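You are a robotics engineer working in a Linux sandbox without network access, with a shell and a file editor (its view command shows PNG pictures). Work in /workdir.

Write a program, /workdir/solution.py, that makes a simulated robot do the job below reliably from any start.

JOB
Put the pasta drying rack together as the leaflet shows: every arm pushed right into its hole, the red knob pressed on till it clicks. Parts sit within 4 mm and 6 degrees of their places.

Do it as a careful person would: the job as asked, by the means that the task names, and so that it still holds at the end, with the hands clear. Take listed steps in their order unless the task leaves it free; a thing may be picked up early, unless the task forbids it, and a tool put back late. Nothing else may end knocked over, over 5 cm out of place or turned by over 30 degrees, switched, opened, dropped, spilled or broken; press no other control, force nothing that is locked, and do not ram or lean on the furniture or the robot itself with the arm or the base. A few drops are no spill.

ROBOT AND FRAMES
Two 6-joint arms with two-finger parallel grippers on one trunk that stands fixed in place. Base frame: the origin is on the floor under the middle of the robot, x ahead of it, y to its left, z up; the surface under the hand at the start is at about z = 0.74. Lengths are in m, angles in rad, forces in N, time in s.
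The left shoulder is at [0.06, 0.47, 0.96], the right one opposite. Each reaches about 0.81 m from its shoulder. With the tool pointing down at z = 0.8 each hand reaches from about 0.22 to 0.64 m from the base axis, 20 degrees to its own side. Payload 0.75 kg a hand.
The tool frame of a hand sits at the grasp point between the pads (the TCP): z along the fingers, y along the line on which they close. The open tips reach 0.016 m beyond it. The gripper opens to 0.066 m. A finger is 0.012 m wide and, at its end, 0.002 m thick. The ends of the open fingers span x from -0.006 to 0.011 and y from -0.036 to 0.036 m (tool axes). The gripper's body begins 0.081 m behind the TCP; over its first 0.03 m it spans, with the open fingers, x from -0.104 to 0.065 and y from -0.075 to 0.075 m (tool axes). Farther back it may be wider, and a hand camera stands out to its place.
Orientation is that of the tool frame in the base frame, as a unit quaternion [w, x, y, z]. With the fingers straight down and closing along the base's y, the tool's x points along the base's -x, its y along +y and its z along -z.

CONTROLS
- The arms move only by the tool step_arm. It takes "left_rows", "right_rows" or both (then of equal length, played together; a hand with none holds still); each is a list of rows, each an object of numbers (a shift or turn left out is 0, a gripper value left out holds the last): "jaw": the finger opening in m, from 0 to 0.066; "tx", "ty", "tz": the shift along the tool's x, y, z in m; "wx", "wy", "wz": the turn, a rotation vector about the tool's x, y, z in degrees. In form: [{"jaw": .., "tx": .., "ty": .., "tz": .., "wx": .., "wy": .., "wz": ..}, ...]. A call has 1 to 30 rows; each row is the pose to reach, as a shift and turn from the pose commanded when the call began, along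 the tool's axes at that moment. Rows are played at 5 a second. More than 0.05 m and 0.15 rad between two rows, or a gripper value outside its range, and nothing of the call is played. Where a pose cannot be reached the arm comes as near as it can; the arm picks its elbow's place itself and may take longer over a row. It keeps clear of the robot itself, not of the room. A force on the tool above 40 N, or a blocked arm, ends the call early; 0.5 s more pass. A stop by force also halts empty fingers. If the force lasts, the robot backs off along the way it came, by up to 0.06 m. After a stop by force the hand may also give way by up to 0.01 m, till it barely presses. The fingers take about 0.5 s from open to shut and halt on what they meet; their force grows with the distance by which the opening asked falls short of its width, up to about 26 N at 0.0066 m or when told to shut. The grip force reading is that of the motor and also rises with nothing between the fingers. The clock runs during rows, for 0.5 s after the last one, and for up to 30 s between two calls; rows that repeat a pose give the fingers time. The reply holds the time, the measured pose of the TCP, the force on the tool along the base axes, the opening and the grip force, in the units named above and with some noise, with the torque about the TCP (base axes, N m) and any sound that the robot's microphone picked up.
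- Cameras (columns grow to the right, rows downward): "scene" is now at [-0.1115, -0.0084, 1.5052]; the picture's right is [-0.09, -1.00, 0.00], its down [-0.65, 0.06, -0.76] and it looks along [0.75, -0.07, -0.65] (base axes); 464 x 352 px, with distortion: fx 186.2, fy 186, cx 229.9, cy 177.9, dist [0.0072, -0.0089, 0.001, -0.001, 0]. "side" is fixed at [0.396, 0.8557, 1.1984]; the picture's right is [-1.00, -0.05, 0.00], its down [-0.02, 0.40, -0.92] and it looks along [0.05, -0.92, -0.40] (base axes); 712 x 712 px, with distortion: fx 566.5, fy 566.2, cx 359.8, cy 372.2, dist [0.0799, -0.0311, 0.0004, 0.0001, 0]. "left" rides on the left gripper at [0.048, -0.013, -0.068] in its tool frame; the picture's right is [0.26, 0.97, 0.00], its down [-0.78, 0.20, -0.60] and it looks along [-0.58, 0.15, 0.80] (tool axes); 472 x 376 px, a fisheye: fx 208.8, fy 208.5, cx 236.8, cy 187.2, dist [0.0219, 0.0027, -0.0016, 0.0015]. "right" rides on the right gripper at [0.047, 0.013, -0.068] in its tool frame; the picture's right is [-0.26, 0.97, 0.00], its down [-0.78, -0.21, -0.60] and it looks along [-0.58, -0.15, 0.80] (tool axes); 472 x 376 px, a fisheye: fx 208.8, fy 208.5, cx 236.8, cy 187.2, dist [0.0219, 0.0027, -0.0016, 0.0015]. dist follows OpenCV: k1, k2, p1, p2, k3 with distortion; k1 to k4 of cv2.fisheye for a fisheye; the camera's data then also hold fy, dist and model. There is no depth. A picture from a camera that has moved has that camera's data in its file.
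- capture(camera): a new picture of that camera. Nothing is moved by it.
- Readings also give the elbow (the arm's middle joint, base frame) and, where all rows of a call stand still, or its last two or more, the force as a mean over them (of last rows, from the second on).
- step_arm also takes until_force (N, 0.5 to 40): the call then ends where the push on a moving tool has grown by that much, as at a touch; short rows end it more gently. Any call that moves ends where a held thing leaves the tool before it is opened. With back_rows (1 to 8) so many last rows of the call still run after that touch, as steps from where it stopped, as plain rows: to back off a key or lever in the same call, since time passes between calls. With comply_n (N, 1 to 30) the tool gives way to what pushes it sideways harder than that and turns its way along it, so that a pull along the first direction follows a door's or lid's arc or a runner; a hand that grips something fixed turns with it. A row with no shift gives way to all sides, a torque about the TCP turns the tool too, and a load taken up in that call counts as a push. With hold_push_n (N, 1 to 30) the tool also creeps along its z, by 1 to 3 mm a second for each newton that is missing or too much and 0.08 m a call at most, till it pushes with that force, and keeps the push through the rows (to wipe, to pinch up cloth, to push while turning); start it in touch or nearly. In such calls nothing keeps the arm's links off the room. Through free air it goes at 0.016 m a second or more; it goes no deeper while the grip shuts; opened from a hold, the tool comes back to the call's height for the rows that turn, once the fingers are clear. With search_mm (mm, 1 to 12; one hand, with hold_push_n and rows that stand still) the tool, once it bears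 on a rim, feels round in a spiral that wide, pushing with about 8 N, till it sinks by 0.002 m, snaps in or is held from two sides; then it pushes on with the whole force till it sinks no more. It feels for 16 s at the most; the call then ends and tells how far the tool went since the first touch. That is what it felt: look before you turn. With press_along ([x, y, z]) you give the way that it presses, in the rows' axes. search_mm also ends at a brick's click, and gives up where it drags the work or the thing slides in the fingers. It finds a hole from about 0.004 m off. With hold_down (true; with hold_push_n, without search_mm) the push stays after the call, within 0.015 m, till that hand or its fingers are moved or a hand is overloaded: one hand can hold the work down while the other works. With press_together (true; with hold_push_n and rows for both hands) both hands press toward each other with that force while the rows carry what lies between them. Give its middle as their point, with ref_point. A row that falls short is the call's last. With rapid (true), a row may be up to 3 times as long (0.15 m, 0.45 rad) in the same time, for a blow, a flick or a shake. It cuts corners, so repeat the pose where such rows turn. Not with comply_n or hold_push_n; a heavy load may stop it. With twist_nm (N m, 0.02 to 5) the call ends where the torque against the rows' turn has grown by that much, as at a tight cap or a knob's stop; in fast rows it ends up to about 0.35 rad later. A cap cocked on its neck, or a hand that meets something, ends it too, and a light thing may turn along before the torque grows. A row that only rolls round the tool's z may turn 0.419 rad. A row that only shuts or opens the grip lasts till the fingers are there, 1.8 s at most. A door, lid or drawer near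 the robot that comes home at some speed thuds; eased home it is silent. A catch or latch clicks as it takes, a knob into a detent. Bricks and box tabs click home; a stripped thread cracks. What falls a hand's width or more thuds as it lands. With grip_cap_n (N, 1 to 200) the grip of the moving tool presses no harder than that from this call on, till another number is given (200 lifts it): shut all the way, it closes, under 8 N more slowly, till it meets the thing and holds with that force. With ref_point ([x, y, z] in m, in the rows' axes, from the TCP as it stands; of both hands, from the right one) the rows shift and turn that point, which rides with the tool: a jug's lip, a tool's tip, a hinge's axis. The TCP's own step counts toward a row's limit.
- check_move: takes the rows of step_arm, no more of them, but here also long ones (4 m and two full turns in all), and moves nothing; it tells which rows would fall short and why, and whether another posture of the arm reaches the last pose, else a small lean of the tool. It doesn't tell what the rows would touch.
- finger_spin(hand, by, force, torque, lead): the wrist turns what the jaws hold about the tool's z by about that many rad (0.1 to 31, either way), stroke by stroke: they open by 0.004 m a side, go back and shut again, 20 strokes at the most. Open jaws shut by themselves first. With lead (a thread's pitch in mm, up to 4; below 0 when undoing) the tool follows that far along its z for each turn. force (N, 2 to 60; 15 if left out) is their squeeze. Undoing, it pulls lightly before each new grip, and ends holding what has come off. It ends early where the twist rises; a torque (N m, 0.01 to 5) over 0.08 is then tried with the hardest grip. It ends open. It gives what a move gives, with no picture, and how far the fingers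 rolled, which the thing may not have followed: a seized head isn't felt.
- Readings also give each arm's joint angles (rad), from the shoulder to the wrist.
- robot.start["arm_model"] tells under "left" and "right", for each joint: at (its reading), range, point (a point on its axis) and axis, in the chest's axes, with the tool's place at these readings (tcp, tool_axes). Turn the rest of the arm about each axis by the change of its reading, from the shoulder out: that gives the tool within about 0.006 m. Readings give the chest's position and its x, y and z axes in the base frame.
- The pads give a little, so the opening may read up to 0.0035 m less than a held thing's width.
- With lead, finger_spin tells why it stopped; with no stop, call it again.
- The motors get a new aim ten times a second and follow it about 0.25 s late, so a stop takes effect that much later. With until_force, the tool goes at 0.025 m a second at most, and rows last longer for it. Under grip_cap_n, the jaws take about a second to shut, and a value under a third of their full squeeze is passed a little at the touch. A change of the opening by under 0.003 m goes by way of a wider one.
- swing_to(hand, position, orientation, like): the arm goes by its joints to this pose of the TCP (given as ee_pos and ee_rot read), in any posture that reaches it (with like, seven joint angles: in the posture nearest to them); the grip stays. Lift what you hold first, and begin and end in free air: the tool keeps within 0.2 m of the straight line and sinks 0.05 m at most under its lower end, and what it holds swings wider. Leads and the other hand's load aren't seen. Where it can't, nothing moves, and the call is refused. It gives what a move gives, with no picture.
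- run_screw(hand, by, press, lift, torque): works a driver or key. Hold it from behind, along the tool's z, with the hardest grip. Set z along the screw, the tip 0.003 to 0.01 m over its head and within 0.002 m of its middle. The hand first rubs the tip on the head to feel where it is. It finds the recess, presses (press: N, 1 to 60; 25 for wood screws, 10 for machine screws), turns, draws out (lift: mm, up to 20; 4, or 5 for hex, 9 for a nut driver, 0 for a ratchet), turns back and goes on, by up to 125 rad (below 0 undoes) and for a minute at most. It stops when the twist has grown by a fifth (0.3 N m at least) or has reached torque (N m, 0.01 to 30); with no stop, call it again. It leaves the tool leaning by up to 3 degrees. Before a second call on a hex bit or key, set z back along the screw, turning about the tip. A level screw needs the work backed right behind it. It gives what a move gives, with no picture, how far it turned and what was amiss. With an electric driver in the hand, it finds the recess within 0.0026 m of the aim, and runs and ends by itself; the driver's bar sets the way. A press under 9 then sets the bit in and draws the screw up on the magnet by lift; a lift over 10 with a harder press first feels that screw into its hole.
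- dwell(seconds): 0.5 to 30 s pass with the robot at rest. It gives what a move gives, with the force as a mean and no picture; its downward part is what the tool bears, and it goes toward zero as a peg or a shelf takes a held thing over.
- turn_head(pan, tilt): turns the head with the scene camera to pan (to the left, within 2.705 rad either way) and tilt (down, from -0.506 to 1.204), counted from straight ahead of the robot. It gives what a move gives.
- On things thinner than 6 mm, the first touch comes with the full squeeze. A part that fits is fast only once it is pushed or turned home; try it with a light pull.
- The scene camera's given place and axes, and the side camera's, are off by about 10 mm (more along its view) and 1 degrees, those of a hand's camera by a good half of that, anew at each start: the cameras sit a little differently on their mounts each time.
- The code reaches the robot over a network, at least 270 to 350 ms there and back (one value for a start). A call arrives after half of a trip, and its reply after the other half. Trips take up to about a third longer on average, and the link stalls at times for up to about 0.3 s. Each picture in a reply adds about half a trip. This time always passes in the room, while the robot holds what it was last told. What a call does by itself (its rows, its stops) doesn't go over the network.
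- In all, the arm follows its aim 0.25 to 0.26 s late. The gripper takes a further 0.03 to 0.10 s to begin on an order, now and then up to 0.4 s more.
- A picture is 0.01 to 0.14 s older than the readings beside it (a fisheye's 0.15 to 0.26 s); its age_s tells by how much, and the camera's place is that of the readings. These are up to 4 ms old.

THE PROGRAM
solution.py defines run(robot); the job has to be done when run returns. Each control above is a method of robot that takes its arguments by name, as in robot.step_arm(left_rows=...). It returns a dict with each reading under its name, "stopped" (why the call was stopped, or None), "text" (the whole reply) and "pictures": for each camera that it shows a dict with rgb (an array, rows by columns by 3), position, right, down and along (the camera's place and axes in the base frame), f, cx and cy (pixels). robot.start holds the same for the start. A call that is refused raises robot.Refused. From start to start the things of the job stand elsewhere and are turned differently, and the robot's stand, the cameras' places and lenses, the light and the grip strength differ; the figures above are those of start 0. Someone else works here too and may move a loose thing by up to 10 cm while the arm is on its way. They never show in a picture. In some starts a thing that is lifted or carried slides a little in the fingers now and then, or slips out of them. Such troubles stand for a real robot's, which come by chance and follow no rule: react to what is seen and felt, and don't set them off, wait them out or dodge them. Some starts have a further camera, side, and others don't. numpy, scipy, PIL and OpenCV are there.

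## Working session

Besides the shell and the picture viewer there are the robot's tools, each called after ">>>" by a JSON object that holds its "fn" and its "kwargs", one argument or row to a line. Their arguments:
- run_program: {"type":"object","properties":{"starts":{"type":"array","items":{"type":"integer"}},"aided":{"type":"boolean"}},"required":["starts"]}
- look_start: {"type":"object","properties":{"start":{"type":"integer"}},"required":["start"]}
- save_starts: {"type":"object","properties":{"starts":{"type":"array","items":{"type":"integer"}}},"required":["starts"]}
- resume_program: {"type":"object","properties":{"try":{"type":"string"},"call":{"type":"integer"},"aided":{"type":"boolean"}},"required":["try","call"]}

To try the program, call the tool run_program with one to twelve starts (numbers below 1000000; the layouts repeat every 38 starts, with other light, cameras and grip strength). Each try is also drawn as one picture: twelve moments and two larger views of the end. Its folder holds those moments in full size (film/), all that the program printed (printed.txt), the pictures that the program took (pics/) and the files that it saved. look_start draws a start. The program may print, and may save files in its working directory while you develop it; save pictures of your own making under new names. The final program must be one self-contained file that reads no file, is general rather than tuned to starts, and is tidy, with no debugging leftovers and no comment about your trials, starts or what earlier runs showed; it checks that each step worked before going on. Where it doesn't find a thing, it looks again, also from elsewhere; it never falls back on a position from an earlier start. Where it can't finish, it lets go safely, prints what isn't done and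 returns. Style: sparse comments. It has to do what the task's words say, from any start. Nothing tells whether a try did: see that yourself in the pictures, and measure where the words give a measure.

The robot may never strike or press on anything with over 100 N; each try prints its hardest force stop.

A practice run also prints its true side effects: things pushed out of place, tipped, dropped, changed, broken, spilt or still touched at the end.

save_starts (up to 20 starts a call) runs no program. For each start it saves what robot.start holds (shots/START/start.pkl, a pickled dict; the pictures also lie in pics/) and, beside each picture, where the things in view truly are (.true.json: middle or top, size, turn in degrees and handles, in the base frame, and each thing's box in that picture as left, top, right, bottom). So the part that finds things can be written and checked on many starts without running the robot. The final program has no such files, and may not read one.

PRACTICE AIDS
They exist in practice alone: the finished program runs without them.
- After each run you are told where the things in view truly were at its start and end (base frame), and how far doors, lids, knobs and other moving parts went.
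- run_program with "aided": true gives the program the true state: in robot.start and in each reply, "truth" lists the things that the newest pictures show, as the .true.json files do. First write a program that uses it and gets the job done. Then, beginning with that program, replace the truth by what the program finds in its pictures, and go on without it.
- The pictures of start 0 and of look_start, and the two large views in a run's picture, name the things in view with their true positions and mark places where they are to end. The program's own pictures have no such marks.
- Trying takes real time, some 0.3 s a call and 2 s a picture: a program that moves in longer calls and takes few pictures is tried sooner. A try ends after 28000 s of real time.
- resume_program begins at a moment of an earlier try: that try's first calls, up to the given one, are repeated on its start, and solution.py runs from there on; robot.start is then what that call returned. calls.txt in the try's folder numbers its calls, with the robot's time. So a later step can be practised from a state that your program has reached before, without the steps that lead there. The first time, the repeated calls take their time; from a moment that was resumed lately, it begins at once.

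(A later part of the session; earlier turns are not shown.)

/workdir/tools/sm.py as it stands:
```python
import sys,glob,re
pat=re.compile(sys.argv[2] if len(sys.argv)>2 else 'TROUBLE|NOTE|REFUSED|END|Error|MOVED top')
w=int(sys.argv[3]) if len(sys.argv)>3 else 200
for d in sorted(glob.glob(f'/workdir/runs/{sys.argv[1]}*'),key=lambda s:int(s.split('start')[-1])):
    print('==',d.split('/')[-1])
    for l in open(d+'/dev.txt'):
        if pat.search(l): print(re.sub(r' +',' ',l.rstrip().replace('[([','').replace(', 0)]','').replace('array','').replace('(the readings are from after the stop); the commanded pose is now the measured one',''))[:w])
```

```bash
cd /workdir && sed -n 298,392p src/g_job.py; cat src/c_shapes.py
```

```text
                self.correct((seen - T)[:3, 3] * [1, 1, 0], seen[:3, 3], 0.25)
            self.bodies[spot.name] = placed(seen, part.balls)
            cost, T, G, q = self.plan(arm, part, Spot(spot.name, seen), holes)
            if cost > 50:
                raise Trouble(f"the {part.name} is out of reach")
            arm.travel(q, part.jaw)
        arm.held = self.close_on(arm, part, part.loose_shape, T, G)
        arm.part, arm.origin = part, arm.pose @ arm.held
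        self.vacated += [frame(arm.origin[:3, 3], aim(heading(arm.origin[:, 2]), 0))] * (part is DOWEL)
        del self.bodies[spot.name]
        self.tried.pop()
        arm.slide(frame(Z * 0.05) @ arm.pose, step=0.006)
        felt(arm)

    def fetch_any(self, part, holes):
        spot = min(self.candidates(part), key=lambda spot: self.failures(spot.pose))
        cost, arm = min(((self.plan(arm, part, spot, holes)[0], arm) for arm in self.arms), key=lambda option: option[0])
        if cost > 50:
            self.tried.append(spot.pose[:3, 3])
            raise Trouble(f"the {part.name} is out of reach")
        self.fetch(arm, part, spot, holes)
        return arm

    def let_go(self, arm, part):
        arm.slide(arm.pose, free=False)
        arm.part = None
        arm.grip(part.width + 0.007)
        arm.grip(part.jaw)
        arm.slide(arm.pose @ frame(-Z * 0.05))

    def free_rests(self, arm):
        """Poses of the hand, with their costs, that lay its dowel in a rest. One that hangs swings level as it lands."""
        held = swung(arm.held, min(120 * DEG - np.arccos(arm.held[2, 2]), 0))
        G = inv(held)
        G = frame(-Z * (G[2, 3] - np.clip(G[2, 3], -0.025, 0.025))) @ turn(-Z * heading(G[:, 2])) @ G
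        rests = [(0, T) for T in self.vacated] + [(2, board @ rest) for board, _ in self.slabs[1:] for rest in RESTS]
        costs, rests = zip(*[(cost, T @ end) for cost, T in rests for end in (np.eye(4), DOWN)])
        loose = np.vstack([NOTHING] + [balls for name, balls in self.bodies.items() if "arm" in name])
        room = spacing(np.array([placed(T, DOWEL.balls) for T in rests]), loose).min(1)
        return [T @ G for T in rests], costs + 200 * (0.02 - room).clip(0)

    def berths(self, arm):
        """Poses of the hand, with their costs, that lay its knob on the open table so that it can be taken properly."""
        reach, apart = (norm((FIELD - p)[..., :2], axis=2) for p in (arm.shoulder, self.foot[:3, 3]))
        cost = np.abs(reach - 0.44) + 6 * (0.07 - self.scene.open_table()).clip(0) + 3 * (0.24 - apart).clip(0) + 0.2 * apart
        place = FIELD.reshape(-1, 3)[cost.argmin()] + Z * (TABLE + 0.018)
        poses = [frame(place, R) @ frame(-arm.held[:3, 3]) for R in FROM_ABOVE]
        axes = np.array([(T @ arm.held)[:3, 2] for T in poses])
        ease = arm.ease([[frame(place, aim(heading(-axis), 55 * DEG, np.pi))] for axis in axes])[1]
        return poses, 4 * np.abs(axes[:, 2] - 0.33) + 20 * (axes[:, 2] - 0.5).clip(0) - 3 * ease.clip(-0.3)

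    def put_back(self, arm):
        with suppress(Unseen):
            felt(arm)
        if arm.part is POST:
            poses, cost = [arm.origin @ inv(arm.held)], 0
        else:
            poses, cost = self.berths(arm) if arm.part is KNOB else self.free_rests(arm)
        q, ease = arm.ease([[frame(Z * up) @ T for up in (0.09, 0.002)] for T in poses])
        room = self.room(arm, q[:, 1], arm.part.jaw, ignore=("other arm",))
        k = np.argmin(cost - 2 * ease + 200 * (0.004 - room).clip(0) + 100 * (ease < 0.02))
        if ease[k] < 0:
            raise Trouble(f"the {arm.part.name} can't be put back")
        arm.travel(q[k, 0])
        arm.settle(frame(Z * 0.022) @ poses[k], 0.002)
        arm.slide(frame(Z * 0.002) @ poses[k], step=0.004, free=False)
        self.let_go(arm, arm.part)

    # -------------------------------------------------------- the steps

    def bring(self, arm, holes, see, side, elevation, distance):
        """Sets up the other hand to watch, then carries the held part to the hole."""
        watcher, part = self.other(arm), arm.part
        seen = site = None
        for _ in range(4):
            options = holes()
            cost, q = self.entries(arm, part, inv(arm.held), options)
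            k = cost.argmin()
            if cost[k] > 50:
                raise Stuck(f"the {part.name} can't be brought to its hole like this")
            H = options[k][1]
            if seen is not None and norm(gap(H, before)[:3]) < 0.015 and norm(gap(H, before)[3:]) < 0.3:
                break
            before, hand = H, arm.forward(q[k, 0])
            target = apply(H, -Z * 0.025) + Z * 0.02 if part is DOWEL else H[:3, 3]
            self.watch(watcher, target, heading(hand[:3, 2]) + side * arm.flip[1] * -1, elevation, distance,
                       np.vstack(arm.body(q[k], arm.width, arm.load)))
            site, seen = see(watcher)
        arm.travel(q[k, 0])
        return watcher, site, seen, inv(site) @ H

    def see_foot(self, arm, learn=False):
        view = arm.look()
        fit = locate(view, foot_shape, self.foot, view.doubt(self.foot, 0.02, 0.07), "foot", True)
        foot = view.upright(fit.pose, FOOT_TOP)
# ---------------------------------------------------------------- the parts
# Frames: foot at the socket's mouth, post at the tenon's end, knob at the middle of its ball (all z up);
# a dowel (one of the rack's arms) at its middle with z along it; a board at the middle of its top.

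TABLE, BOARD_HEIGHT = 0.74, 0.012
FOOT_HALF, FOOT_HEIGHT, SOCKET_HALF = 0.08, 0.026, 0.0126
BOARD_TOP, FOOT_TOP = TABLE + BOARD_HEIGHT, TABLE + FOOT_HEIGHT
POST_R, POST_LENGTH, TENON_HALF, TENON_LENGTH = 0.02, 0.245, 0.011, 0.02
HOLE_DEPTH = 0.029
DOWEL_R, DOWEL_HALF = 0.006, 0.075
PEG_R, PEG_LENGTH, PEG_END = 0.0049, 0.0118, -0.027
KNOB_PROFILE = np.c_[[0, 12.9, 13.6, 17.5, 17.4, 15.3, 4.2, 0], [-15.2, -15.2, -12, -4.1, 4.7, 8.7, 16, 16]] / 1000
KNOB_RESTS = [aim(way * DEG, (tilt - 90) * DEG) for tilt in (70, 105, 145) for way in range(0, 360, 20)] + [aim(0, np.pi / 2)]
RESTS = [frame([-0.126 + 0.048 * k, 0, 0.018], aim(np.pi / 2, 0)) for k in range(4)]
PAD = np.array([0.0037, 0, 0.002])
QUARTERS = [turn(Z * k * np.pi / 2) for k in range(4)]
SPIRAL = {i: frame(Z * 0.01662 * i, rot(Z * 135 * DEG * i)) for i in range(-3, 8)}
HOLES = [SPIRAL[i] @ frame([POST_R, 0, 0.1049], aim(np.pi, 0)) for i in range(8)]
BORE = arc(0.006, 0.003, 0, np.pi, 16, 1)


def countersink():
    out, depth = BORE[:, 6:], np.zeros(len(BORE))
    for _ in range(8):
        P = out * (0.0084 - 0.8 * depth)[:, None] + np.outer(depth, Z)
        depth = POST_R - np.sqrt(POST_R ** 2 - P[:, 1] ** 2)
    return np.c_[P, unit(np.roll(P, -1, 0) - np.roll(P, 1, 0)), out * (out[:, :1] < 0)]


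RIM = countersink()


def fingers_shape(width):
    E = []
    for side in ([1, 1, 1], [1, -1, 1]):
        tip = np.array([PAD[0], width / 2, 0.016])
        for a, b, bright in (([-4.2, 0, 0], [4.2, 0, 0], Z), ([-5.5, 0, -1.5], [-10.6, 0, -30], -X),
                             ([5.6, 0, -1.5], [12.5, 8.5, -30], X)):
            E.append(line((tip + np.array(a) / 1000) * side, (tip + np.array(b) / 1000) * side, 12, bright))
    return lambda eye: np.vstack(E)


def finger_hulls(tool, width):
    P = np.array([[-5.3, 0, 16], [5.3, 0, 16], [-5.3, 2, 16], [5.3, 2, 16], [-20, 2.5, -65], [22, 14, -37],
                  [24, 28, -40], [-24, 28, -40], [20, 10, -70], [20, 28, -70]]) / 1000 + [PAD[0], width / 2, 0]
    P = np.array([a + (b - a) * t for a in P for b in P for t in (0, 0.25, 0.5)])
    rail = [[0.015, y, z] for y in (-0.015, 0.015) for z in (-0.073, -0.1)]
    return [apply(tool, points) for points in (P, P * [1, -1, 1], rail)]


def outline(half_x, half_y, r):
    E = []
    for k, Q in enumerate(QUARTERS):
        a, b = (half_y, half_x) if k % 2 else (half_x, half_y)
        E += [moved(Q, line([a, r - b, 0], [a, b - r, 0], 10, X)),
              moved(Q @ frame([a - r, b - r, 0]), arc(r, 0, np.pi / 4, np.pi / 4, 4, 1))]
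    return np.vstack(E)


def slab(eye, E, height):
    facing = (unit(eye - E[:, :3]) * E[:, 6:]).sum(1)
    low, crease = E[facing > 0.1], E[facing > 0.3]
    low[:, 2] -= height
    crease[:, 6:] *= -1
    return np.vstack([E[facing < -0.05], low, crease])


FOOT_OUTLINE = outline(FOOT_HALF, FOOT_HALF, 0.0203)
SOCKET = np.vstack([moved(Q, line([SOCKET_HALF, -0.01, 0], [SOCKET_HALF, 0.01, 0], 6, X)) for Q in QUARTERS])


def foot_shape(eye):
    E = slab(eye, FOOT_OUTLINE, FOOT_HEIGHT - 0.002)
    return np.vstack([E, SOCKET[unit(eye - SOCKET[:, :3])[:, 2] * 0.4 < np.abs((unit(eye) * SOCKET[:, 6:]).sum(1))]])


def plain_post_shape(eye):
    near = heading(eye)
    E = [flanks(eye, POST_R, TENON_LENGTH + 0.004, POST_LENGTH - 0.003, 30), arc(POST_R, TENON_LENGTH, near, 1.2, 12)]
    if eye[2] > POST_LENGTH + 0.01:
        E += [arc(POST_R - 0.0005, POST_LENGTH, near + np.pi, 1.2, 12), arc(0.005, POST_LENGTH, 0, np.pi, 8, 1)]
    else:
        E.append(arc(POST_R, POST_LENGTH - 0.0005, near, 1.2, 12))
    return np.vstack(E)


def post_shape(eye, first_open=0, tenon=True):
    E = [plain_post_shape(eye)]
    for H in HOLES[first_open:]:
        e = unit(apply(inv(H), eye))
        if e[2] < -0.35:
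            bore = -e[2] - BORE[:, 6:] @ e > 0.15
            rim = (~bore | (np.abs(BORE[:, 6]) > 0.7)) & (RIM[:, 1] / POST_R * e[1] - e[2] > 0.15)
            E.append(moved(H, np.vstack([BORE[bore], RIM[rim]])))
    for Q in QUARTERS if tenon else ():
        e, h = Q[:3, :3].T @ eye, TENON_HALF
        seen = TENON_LENGTH - 0.002 - max(e[2] - TENON_LENGTH, 0) * 0.009 / (norm(e[:2]) - POST_R)
        if e[0] > 0.03 and seen > 0:
            E.append(moved(Q, line([h, -0.009, 0], [h, 0.009, 0], 6)))
        if (e[0] > h) != (e[1] > h) and seen > 0:
            E.append(moved(Q, line([h, h, 0.002], [h, h, 0.002 + seen], 5)))
    return np.vstack(E)


def dowel_shape(eye, bright=0, span=(-DOWEL_HALF, DOWEL_HALF)):
    E = [flanks(eye, DOWEL_R, span[0] + 0.003, span[1] - 0.003, min(int(norm(eye[:2]) / 0.002) + 1, 18), bright)]
    for end in np.sign([z for z in span if abs(z) == DOWEL_HALF]):
        facing = eye[2] * end > DOWEL_HALF
        half, n = (np.pi, 20) if eye[2] * end > DOWEL_HALF + 0.3 * norm(eye[:2]) and not bright else (0.9, 9)
        rim = arc(DOWEL_R - 0.0006, end * (DOWEL_HALF - 0.0003), heading(eye) + np.pi * facing, half, n)
        rim[:, 8] = end * bright
        E.append(rim)
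    return np.vstack(E)


def held_dowel_shape(eye):
    return np.vstack([dowel_shape(eye, span=span) for span in ((0.032, DOWEL_HALF), (-DOWEL_HALF, -0.025))])


def rack_shape(eye, count):
    """The post in its foot, with the roots of the arms that are in."""
    E = [post_shape(eye, count, False)]
    for H in HOLES[:count]:
        root = moved(H, flanks(apply(inv(H), eye), DOWEL_R, -0.04, -0.004, 6))
        ray = unit(eye[:2] - root[:, :2])
        ahead = -(root[:, :2] * ray).sum(1)
        E.append(root[(ahead < 0) | (norm(root[:, :2] + ray * ahead[:, None], axis=1) > POST_R + 0.001)])
    return np.vstack(E)


def lathe(eye, profile):
    """Outline of a turned body whose profile is given as rows of radius and height."""
    (r, z), (dr, dz) = profile[:-1].T, np.diff(profile, axis=0).T
    edge = np.arccos(np.clip((dz * r + dr * (eye[2] - z)) / (dz * norm(eye[:2]) + 1e-12), -1, 1))
    E = []
    for (k, t), s in itertools.product(enumerate(edge), (1, -1)):
        if 0 < t < np.pi:
            E.append(moved(turn(Z * (heading(eye) + s * t)), line(*np.insert(profile[k:k + 2], 1, 0, 1), 4)))
        if k and abs(t - edge[k - 1]) > 0.25:
            E.append(arc(*profile[k], heading(eye) + s * (t + edge[k - 1]) / 2, abs(t - edge[k - 1]) / 2, 4))
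    return np.vstack(E)


def knob_shape(eye, peg=True):
    E = [lathe(eye, KNOB_PROFILE)]
    seen = PEG_LENGTH - max(eye[2] - PEG_END - PEG_LENGTH, 0) * 0.008 / max(norm(eye[:2]) - 0.013, 1e-3)
    if peg and seen > 0.003:
        side = heading(eye) + (np.pi if eye[2] < PEG_END else 0)
        E += [flanks(eye, PEG_R, PEG_END + 0.001, PEG_END + seen - 0.001, 5), arc(PEG_R - 0.0003, PEG_END, side, 1, 5)]
    return np.vstack(E)
```

```bash
cd /workdir && cat src/b_vis.py; ls runs 2>/dev/null | tail -5; ls
```

```text
# ---------------------------------------------------------------- pictures and edge fitting
# A shape maps the eye's place in a thing's frame to its visible edge points.
# Each point is a row: place, tangent, and the way to the brighter side (zero if not known).

def line(a, b, n, bright=(0, 0, 0)):
    a, b = np.asarray(a, float), np.asarray(b, float)
    P = a + np.outer((np.arange(n) + 0.5) / n, b - a)
    return np.c_[P, np.tile(np.r_[unit(b - a), bright], (n, 1))]


def arc(r, z, middle, half, n, bright=0):
    t = middle + half * ((2 * np.arange(n) + 1) / n - 1)
    out = np.c_[np.cos(t), np.sin(t), 0 * t]
    return np.c_[r * out + z * Z, np.cross(Z, out), bright * out]


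def flanks(eye, r, z0, z1, n, bright=0):
    half = np.arccos(min(r / norm(eye[:2]), 1))
    outs = [rot(Z * (heading(eye) + s * half)) @ X for s in (1, -1)]
    return np.vstack([line(r * o + z0 * Z, r * o + z1 * Z, n, bright * o) for o in outs])


def moved(T, E):
    return np.c_[apply(T, E[:, :3]), E[:, 3:6] @ T[:3, :3].T, E[:, 6:] @ T[:3, :3].T]


def spread(shift, angle, pivot=(0, 0, 0)):
    """Covariance of a pose, in its own axes, that may shift and may turn about pivot."""
    A = np.eye(6)
    A[:3, 3:] = np.cross(np.asarray(pivot, float), np.eye(3)).T
    return A @ np.diag(np.r_[np.ones(3) * shift, np.ones(3) * angle] ** 2) @ A.T


@dataclass
class Fit:
    pose: np.ndarray
    info: np.ndarray
    share: float
    surprise: float
    score: float


def best_fit(fits):
    return max(fits, key=lambda fit: fit.score)


class View:
    def __init__(self, picture, pose=None):
        self.rgb = picture["rgb"].astype(np.float32)
        u, _, v = np.linalg.svd(np.c_[picture["right"], picture["down"], picture["along"]])
        self.pose = frame(picture["position"], u @ v) if pose is None else pose
        self.fisheye = picture["model"] == "fisheye"
        self.dist = [float(k) for k in picture["dist"]]
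        self.focal = np.float32([picture["f"], picture["fy"]])
        self.centre = np.float32([picture["cx"], picture["cy"]])
        rows, cols = np.indices(self.rgb.shape[:2])
        self.free = np.ones(rows.shape, np.float32)
        if self.fisheye:
            self.free[np.hypot(cols - self.centre[0], rows - self.centre[1]) > 228] = 0
        self.level = np.percentile(self.rgb[self.free > 0].mean(1), 75) / 170
        self.maps = {}

    def lens(self, P):
        x, y, z, k = P[..., 0], P[..., 1], P[..., 2], self.dist
        if self.fisheye:
            r = np.sqrt(x * x + y * y) + 1e-9
            t = np.arctan2(r, z)
            s = np.minimum(t * t, 2.5)
            g = t * (1 + s * (k[0] + s * (k[1] + s * (k[2] + s * k[3])))) / r
            u, v = x * g, y * g
        else:
            x, y = x / np.maximum(z, 1e-3), y / np.maximum(z, 1e-3)
            s = np.minimum(x * x + y * y, 2.5)
            g = 1 + s * (k[0] + s * (k[1] + s * k[4]))
            u = x * g + 2 * k[2] * x * y + k[3] * (s + 2 * x * x)
            v = y * g + 2 * k[3] * x * y + k[2] * (s + 2 * y * y)
        return np.stack([u, v], -1) * self.focal + self.centre

    def project(self, P):
        return self.lens(apply(inv(self.pose), P))

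    def eye(self, T):
        return apply(inv(T), self.pose[:3, 3])

    def sample(self, uv, image=None):
        image = self.rgb if image is None else image
        flat = uv.reshape(-1, 2).astype(np.float32)
        grid = np.resize(flat, (len(flat) // 1024 + 1, 1024, 2))
        out = cv2.remap(image, grid, None, cv2.INTER_LINEAR).reshape((-1,) + image.shape[2:])
        return out[:len(flat)].reshape(uv.shape[:-1] + image.shape[2:])

    def without(self, bodies):
        """The picture less what the convex bodies, each given by points, cover of it."""
        rest = copy.copy(self)
        rest.free, rest.maps = self.free.copy(), {}
        for P in bodies:
            hull = cv2.convexHull(np.clip(self.project(P), -2000, 2000).astype(np.int32))
            cv2.fillConvexPoly(rest.free, hull, 0)
            cv2.polylines(rest.free, [hull], True, 0, 5 if self.fisheye else 2)
        return rest

    def doubt(self, T, shift=0.0, yaw=0.0):
        """How far from T a thing may show: the hand's own error, and its being shifted or turned on the table."""
        A = adjoint(inv(frame(R=T[:3, :3])))
        return spread(0.005, 0.04, self.eye(T)) + A @ spread([shift, shift, 0.2 * shift], [0, 0, yaw]) @ A.T

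    def upright(self, T, height):
        """T without the hand's tilt, for a thing known to stand upright at this height."""
        eye, R = self.pose[:3, 3], between(T[:3, 2], Z)
        return frame(np.r_[(eye + R @ (T[:3, 3] - eye))[:2], height], R @ T[:3, :3])

    def linearise(self, T, E):
        """Pixels of the edge points, their normals and polarity, and how they move with T."""
        M = inv(self.pose) @ T
        P = apply(M, E[:, :3])
        uv = self.lens(P)
        G = np.stack([self.lens(P + 1e-5 * M[:3, i]) - uv for i in range(3)], -1) / 1e-5
        normal = unit(np.einsum("nij,nj->ni", G, E[:, 3:6]))[:, ::-1] * [-1, 1]
        g = np.einsum("ni,nij->nj", normal, G)
        return uv, normal, np.sign((g * E[:, 6:]).sum(1)), np.c_[g, np.cross(E[:, :3], g)]

    def probe(self, uv, normal, polarity, reach):
        """Offset and weight of the likeliest edge along each normal."""
        s = np.arange(-reach - 1, reach + 1.01, 0.5)
        at = uv[:, None] + s[:, None] * normal[:, None]
        along = (normal[:, ::-1] * [-1, 1])[:, None]
        profile = sum(self.sample(at + k * along) for k in (-1.2, 0, 1.2)) / 3
        step = (profile[:, 2:] - profile[:, :-2]) / self.level
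        free = self.sample(at, self.free) > 0.99
        g = norm(step, axis=2) * (step.sum(2) * polarity[:, None] >= 0)
        peak = (g[:, 1:-1] >= g[:, 2:]) & (g[:, 1:-1] > g[:, :-2]) & free[:, :-4] & free[:, 4:]
        rank = peak * np.sqrt(g[:, 1:-1]) * np.exp(-(s[2:-2] / reach) ** 2)
        n, i = np.arange(len(uv)), rank.argmax(1)
        a, b, c = g[n, i], g[n, i + 1], g[n, i + 2]
        weight = (rank.max(1) > 0) * np.clip((b - 2.5) / 8, 0, 1)
        offset = s[i + 2] + 0.25 * (a - c) / np.minimum(a - 2 * b + c, -1e-6)
        return np.where(weight > 0, offset, 0), weight, free[:, len(s) // 2 - 2:len(s) // 2 + 3].all(1)

    def refine(self, shape, T, cov, reaches=(5, 3, 2, 2), prior=None):
        prior, stiff = T if prior is None else prior, inv(cov) * 0.5
        for reach in reaches:
            uv, normal, polarity, J = self.linearise(T, shape(self.eye(T)))
            offset, weight, seen = self.probe(uv, normal, polarity, reach)
            pull, dx = stiff @ gap(T, prior), np.zeros(6)
            for width in reach * np.array([0.8, 0.5, 0.35, 0.3]):
                w = weight / (1 + ((J @ dx - offset) / width) ** 2) ** 2
                info = J.T @ (J * w[:, None]) + stiff
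                dx = np.linalg.solve(info, J.T @ (w * offset) + pull)
            T = T @ twist(dx)
        hits = (np.sqrt(weight) * np.exp(-((J @ dx - offset) / 0.8) ** 2))[seen].sum()
        surprise = gap(prior, T) @ stiff @ gap(prior, T)
        return Fit(T, info, hits / max(seen.sum(), 0.3 * len(seen)), surprise, hits - 0.3 * seen.sum() - surprise)

    def edge_maps(self, slack):
        """Edge strength within slack pixels, for 16 directions with a polarity and 16 without."""
        if slack not in self.maps:
            soft = cv2.GaussianBlur(self.rgb, (0, 0), 0.8) / (8 * self.level)
            gx, gy = cv2.Sobel(soft, -1, 1, 0), cv2.Sobel(soft, -1, 0, 1)
            steps = [gx * float(np.cos(a)) + gy * float(np.sin(a)) for a in np.arange(8) * np.pi / 8]
            sizes = [np.sqrt(cv2.transform(s * s, np.ones((1, 3)))) for s in steps]
            free = cv2.erode(self.free, np.ones((3, 3)))
            plain = [np.maximum(sizes[k] - sizes[k - 4], 0) * free for k in range(8)]
            plain = [m / (m + 6) for m in plain]
            signed = [plain[k % 8] * ((cv2.transform(steps[k % 8], np.ones((1, 3))) > 0) == (k < 8)) for k in range(16)]
            disc = cv2.getStructuringElement(cv2.MORPH_ELLIPSE, (2 * slack + 1,) * 2)
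            maps = [cv2.GaussianBlur(cv2.dilate(m, disc), (0, 0), 0.5 + 0.5 * slack) for m in signed + plain]
            maps = [(m - 0.5 * cv2.blur(m, (41, 41)) - 0.1) * free for m in maps]
            self.maps[slack] = np.pad(np.stack(maps + maps[16:]), ((0, 0), (1, 1), (1, 1)))
        return self.maps[slack]

    def rate(self, T, E, x, slack):
        """How well the edges E match at each of the poses T @ twist(x)."""
        M, maps = inv(self.pose) @ T, self.edge_maps(slack)
        R = np.float32(M[:3, :3] @ rot(x[:, 3:])).transpose(0, 2, 1)
        t = np.float32(apply(M, x[:, :3]))[:, None]
        uv = self.lens(np.float32(E[:, :3]) @ R + t)
        d = self.lens(np.float32(E[:, :3] + 1e-3 * E[:, 3:6]) @ R + t) - uv
        polarity = self.linearise(T, E)[2]
        way = np.rint(np.arctan2(d[..., 0], -d[..., 1]) * (8 / np.pi)).astype(np.int32)
        way = (way + 8 * (polarity < 0)) % 16 + 16 * (polarity == 0)
        col, row = (np.clip(uv[..., i] + 1.5, 0, maps.shape[2 - i] - 1).astype(np.int32) for i in (0, 1))
        return maps[way, row, col].mean(1)

    def search(self, shape, T, cov, count=12000):
        """The best fit of the shape anywhere within cov of T."""
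        rng, root = np.random.default_rng(0), np.linalg.cholesky(cov)
        E = shape(self.eye(T))
        shown = self.sample(self.project(apply(T, E[:, :3])), np.ones_like(self.free)) > 0
        E = E[shown] if shown.sum() > 15 else E
        E = E[::len(E) // 60 + 1]
        J = self.linearise(T, E)[3] @ root
        metric = J.T @ J / len(J)
        x = rng.standard_normal((count, 6)) * 1.3
        for slack, keep in ((5, 150), (5, 100), (3, 60), (3, 40), (2, 20), (1, 8)):
            x = x[np.argsort(0.003 * (x * x).sum(1) - self.rate(T, E, x @ root.T, slack))]
            best = []
            while len(x) and len(best) < keep:
                best.append(x[0])
                x = x[(((x - x[0]) @ metric) * (x - x[0])).sum(1) > (slack + 1) ** 2]
            jitter = np.linalg.cholesky(inv(metric * 3 / slack ** 2 + np.eye(6) * 2))
            x = np.repeat(best, 3000 // len(best), 0)
            x = np.vstack([best, x + rng.standard_normal(x.shape) @ jitter.T])
        return best_fit(self.refine(shape, T @ twist(root @ b), cov, (4, 3, 2, 2), T) for b in best)

    def whirl(self, shape, T):
        """The best fit of a post that stands about at T but may face any way."""
        cov = spread(0.003, [0.02, 0.02, 0.15], Z * 0.2)
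        return best_fit(self.refine(shape, T @ turn(Z * a), cov) for a in np.arange(30) * 12 * DEG).pose, cov

    def tumble(self, shape, T):
        """The best fit of a knob that is about at T but may stand or lie any way."""
        standing = self.refine(shape, frame(T[:3, 3]), spread(0.003, 0.04))
        lying = best_fit(self.refine(shape, frame(T[:3, 3], R), spread(0.003, [0.15, 0.15, 0.01])) for R in KNOB_RESTS)
        return (lying if lying.share > standing.share + 0.1 else standing).pose, spread(0.003, 0.04)

    def follow(self, shape, T, cov):
        """As search, but quick where the thing shows close to T."""
        fit = self.refine(shape, T, cov, (6, 4, 3, 2, 2))
        return fit if fit.share > 0.7 else best_fit([fit, self.search(shape, T, cov, 4000)])


055_start265
056_start228
056_start229
056_start261
056_start263
__pycache__
build.sh
exp
pics
runs
shots
solution.py
src
start0
tmp
tools
```

```bash
cd /workdir && python3 tools/sm.py 055_start262 'TROUBLE|NOTE|STEP|locate|LOC|rack' 200 | tail -60; cat exp/dev.py | head -150
```

```text
== 055_start262
 0 STEP prepare ()
 9 STEP g ()
 37 STEP draw_foot ()
 50 STEP set_post ()
 53 MOVED rack foot [0.547 0.029 0.753] [0.397 0.077 0.753] 0
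 85 MOVED rack post [0.397 0.08 0.898] [0.396 0.078 0.878] 1
 92 STEP set_dowel (0,)
 133 MOVED rack foot [0.396 0.071 0.753] [0.401 0.05 0.753] 0
 133 MOVED rack post [0.396 0.071 0.867] [0.401 0.05 0.867] 0
 172 MOVED rack foot [0.418 0.041 0.753] [0.419 0.021 0.753] 0
 172 MOVED rack post [0.418 0.041 0.867] [0.419 0.021 0.867] 0
 192 MOVED rack foot [0.419 0.021 0.753] [0.438 0.014 0.753] 0
 192 MOVED rack post [0.419 0.021 0.867] [0.438 0.014 0.867] 0
 240 see rack 0.82 0 [ 5.7 2.1 -0.3 1.3 0.2 0.3]
 240 STEP set_dowel (1,)
 310 see rack 0.68 0 [ 3.5 7.6 1.5 0.7 -1.3 -0.7]
 310 STEP set_dowel (2,)
 384 see rack 0.70 0 [ 2.8 -4.1 -0.7 -0.1 -1.3 0.2]
 384 STEP set_dowel (3,)
 454 see rack 0.63 0 [10.7 -4.6 0.3 -0.8 -1.5 0.6]
 454 STEP set_dowel (4,)
 540 see rack 0.66 0 [-2. -5.4 0.9 -1.4 -0.6 -0.2]
 540 STEP set_dowel (5,)
 616 see rack 0.56 1 [-7.3 -8.6 1.3 -0.4 1.5 -1. ]
 616 STEP set_dowel (6,)
 670 see rack 0.67 0 [-5.1 3. 0.3 -0.4 1.2 -1.5]
 670 STEP set_dowel (7,)
 797 TROUBLE Trouble("the arm wouldn't go in") [('set_dowel', 1847), ('insert_dowel', 1803), ('enter', 1218)]
 837 see rack 0.57 1 [-8.4 5. 1.9 1.3 0.7 2.5]
 837 STEP set_knob ()
 860 see rack 0.58 0 [-0.2 -0.1 -0. -0. 0.1 -0.1]
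 876 NOTE step_arm ['heard: snap']
 882 see rack 0.48 1 [ 7.4 2.8 -7.5 0.9 -2.4 4.7]
 882 TROUBLE Trouble('the knob stands proud') [('set_knob', 1877)]
 892 see rack 0.54 2 [ -4.1 7.5 -11.8 0.7 -0.3 -1.9]
 892 TROUBLE Trouble('the knob stands proud') [('set_knob', 1877)]
 900 see rack 0.65 6 [ -3.7 -1.2 -15.5 -0.4 1. -0.8]
 900 TROUBLE Trouble('the knob stands proud') [('set_knob', 1877)]
 908 see rack 0.51 1 [-0.3 0.4 -1.8 -1.1 -1. 1.8]
 908 STEP stand_clear ()
import pickle,time,traceback,sys
np.set_printoptions(precision=4, suppress=True, linewidth=200)
class _Log:
    n=0; f=open('log.pkl','wb')
    def append(s,x): pickle.dump(x,s.f); s.f.flush(); s.n+=1
    def __len__(s): return s.n
SPENT={}; LOG=_Log(); NOTES=[]; DEV=open('dev.txt','w'); T0=time.time(); ROB=[None]; JOB=[None]
def say(*a): print('%4d'%(len(LOG)-1),*a,file=DEV,flush=True)
class Logged:
    def __init__(s,r):
        s._r=r; s.start=r.start; s.Refused=r.Refused; LOG.append(('start',{},r.start)); s.truth=r.start.get('truth') or []; ROB[0]=s; s.known={}; s.watch()
    def watch(s):
        for n in ('rack foot','rack post','top knob'):
            for t in s.thing(n):
                c=np.array(t['centre'])
                if n in s.known and norm(c-s.known[n])>0.02 and c[2]<0.88 and (n!='top knob' or c[2]<.78): say('MOVED',n,s.known[n],c,t['tilt'])
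                s.known[n]=c
    def __getattr__(s,n):
        f=getattr(s._r,n)
        def g(**k):
            t0=time.time()
            try: o=f(**k); SPENT[n]=SPENT.get(n,0)+time.time()-t0
            except s.Refused as e: say("REFUSED",n,e); raise
            LOG.append((n,k,o))
            if o.get('pictures') and 'truth' in o: s.truth=o['truth']; s.watch()
            ex=[l for l in o['text'].split('\n') if not l.startswith(('t:','left_','right_','chest','head','taken','left joints allow','right joints allow','every row','stops so far'))]
            if ex: say('NOTE',n,ex)
            return o
        return g
    def thing(s,n): return [t for t in s.truth if t['name']==n]
def mm(x): return (np.asarray(x)*np.repeat([1000,1/DEG],3)[:len(x)]).round(1)
def tr(n):
    return [(t['centre'],t['yaw'],t['tilt']) for t in ROB[0].thing(n) if n!='drying arm' or t['centre'][2]>.8]
def true_depths():
    r=ROB[0]; p=r.thing('rack post'); f=r.known.get('rack foot')
    if not p or f is None: return None
    c=np.array(p[0]['centre']); out={}
    for t in r.thing('drying arm'):
        d=np.array(t['centre'])
        if d[2]>.83:
            ax=c+(c-f)*[1,1,0]*(d[2]-c[2])/0.105; i=int(round((d[2]-0.8505)/0.01662)); out[i]=round(1000*(0.095-norm((d-ax)[:2])),1)
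    return dict(sorted((k,float(v)) for k,v in out.items()))
def hook(cls,name,after=None,before=None):
    f=getattr(cls,name) if cls else globals()[name]
    def g(*a,**k):
        if before: before(*a,**k)
        o=f(*a,**k)
        if after: after(o,*a,**k)
        return o
    setattr(cls,name,g) if cls else globals().__setitem__(name,g)
_vi=View.__init__
def _init(s,*a,**k): _vi(s,*a,**k); s.call=len(LOG)-1
View.__init__=_init
def keep(view,shape,fit,tag): NOTES.append(dict(call=view.call,tag=tag,share=fit.share,T=fit.pose,cam=view.pose,uv=np.float32(view.project(apply(fit.pose,shape(view.eye(fit.pose))[:,:3])))))
_loc=locate
def locate(view,shape,T,cov,what,wide=False,others=()):
    fit=view.search(shape,T,cov) if wide else view.follow(shape,T,cov)
    for o in others:
      if fit.share<0.72:
        f2=view.search(shape,*o)
        if f2.score>fit.score+3 and f2.share>fit.share+.16: say('   wider',what,'%.2f %.2f'%(fit.share,f2.share),'%.1f %.1f'%(fit.score,f2.score),mm(gap(T,f2.pose)),mm(gap(T,fit.pose))); fit=f2
    keep(view,shape,fit,what); NOTES[-1].update(prior=T,cov=cov,free=np.packbits(view.free>0.5))
    if wide or fit.share<0.6 or fit.surprise>6: say('   see',what,'%.2f %.0f'%(fit.share,fit.surprise),mm(gap(T,fit.pose)))
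    class V:
        search=follow=staticmethod(lambda *a:fit)
    return _loc(V,shape,T,cov,what,wide)
hook(Joint,'compare',lambda o,s,v,a,b:say('     cmp %.2f %.2f'%(a.share,b.share),mm(gap(np.eye(4),o[0])),'sd',mm(np.sqrt(np.diag(o[1])))[:5],'read',mm(gap(np.eye(4),s.offset()))[:5]))
hook(Joint,'progress',lambda o,s:say('   progress',mm(np.array([o[0][2],o[1]])),mm(o[0][:2]),'%.0fN'%s.arm.reading('grasp_force'),true_depths() if s.part is DOWEL else tr({POST:'rack post',KNOB:'top knob'}[s.part]),[t[2] for t in tr('rack post')]))
hook(Joint,'creep',lambda o,s,*a:say('      creep',mm(s.offset()[:3,3])))
hook(Job,'survey',lambda o,s:say('SURVEY t=%d real=%d'%(s.state['t'],time.time()-T0),'foot',s.foot[:2,3],tr('rack foot'),{p.name:len(v) for p,v in s.spots.items()},true_depths()))
hook(Job,'close_on',lambda o,s,arm,part,*a:say('  gripped',arm.side,part.name,arm.width,mm(gap(a[-1],inv(o)))))
hook(Job,'turn_rack',lambda o,s,a:say('  turned',s.rack[:2,3],'%.0f'%(heading(s.rack[:,0])/DEG),tr('rack post'),tr('rack foot')),lambda s,a:say('TURN %.0f'%(a/DEG),'%.0f'%(heading(s.rack[:,0])/DEG),tr('rack post')))
hook(Job,'register',lambda o,s:say('  errors',[(a.error/DEG).round(1) for a in s.arms],s.skew))
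hook(Job,'work_place',lambda o,s:say('  place',o[:2],s.foot[:2,3]))
hook(Job,'see_foot',lambda o,s,*a:say('    foot',o[0][:2,3],'%.0f'%(heading(o[0][:,0])/DEG),tr('rack foot')))
_ls=least_squares
def least_squares(*a,**k):
    f=_ls(*a,**k); say('  misfit max %.1f rms %.2f'%(np.abs(f.fun).max(),np.sqrt((f.fun**2).mean()))); return f
def _g(o,s,arm,i): say('  gauge',i,'%.1f'%(1000*o[0]),true_depths())
hook(Job,'gauge',_g)
hook(Job,'seek',lambda o,s,n:(n!='foot' or s.pan) and say('  seek',n,len(o)))
hook(Job,'recognise',lambda o,s,v,p,T:p is KNOB and say('  knob seen',o[:3,3],'tilt %.0f head %.0f'%(np.arccos(o[2,2])/DEG,heading(o[:,2])/DEG),tr('top knob')))
hook(Joint,'press',lambda o,s:say('  pressed',o,tr('top knob')))
def loose(): return [(t['name'][-4:],t['centre'],t['yaw']) for t in ROB[0].truth if t['name'] in('drying arm','rack post') and t['centre'][2]<.8 and not .7685<t['centre'][2]<.7715]
hook(Job,'put_back',lambda o,s,a:say('PUT BACK'))
hook(Job,'survey',lambda o,s:(s.spots[STRAY] or loose()) and say('  STRAYS',[(x.pose[:2,3].round(3).tolist(),round(heading(x.pose[:,2])/DEG)) for x in s.spots[STRAY]],loose()))
hook(Job,'recover',None,lambda s,t:(say('TROUBLE',repr(sys.exc_info()[1]),[(f.name,f.lineno) for f in traceback.extract_tb(sys.exc_info()[2])][1:])))
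def _a(s,step):
    JOB[0]=s; name=getattr(step,'func',step).__name__; a=getattr(step,'args',()); say('STEP',name,a)
    st={k:v for k,v in s.__dict__.items() if k in KEEP}; st['arms']=[{k:v for k,v in arm.__dict__.items() if k in('command','bias','error','mount','camera_fix')} for arm in s.arms]
    STATES[len(LOG)-1]=pickle.dumps((name,a,st))
STATES={}; KEEP=('skew','foot','rack','count','tried','pan')
hook(Job,'attempt',None,_a)
main=run
def run(robot):
    try: main(Logged(robot))
    except Exception: say(traceback.format_exc()); print('CRASH',repr(sys.exc_info()[1]))
    finally:
        say('END real=%d'%(time.time()-T0),{k:int(v) for k,v in SPENT.items()}); pickle.dump(NOTES,open('notes.pkl','wb')); pickle.dump(STATES,open('states.pkl','wb'))
```

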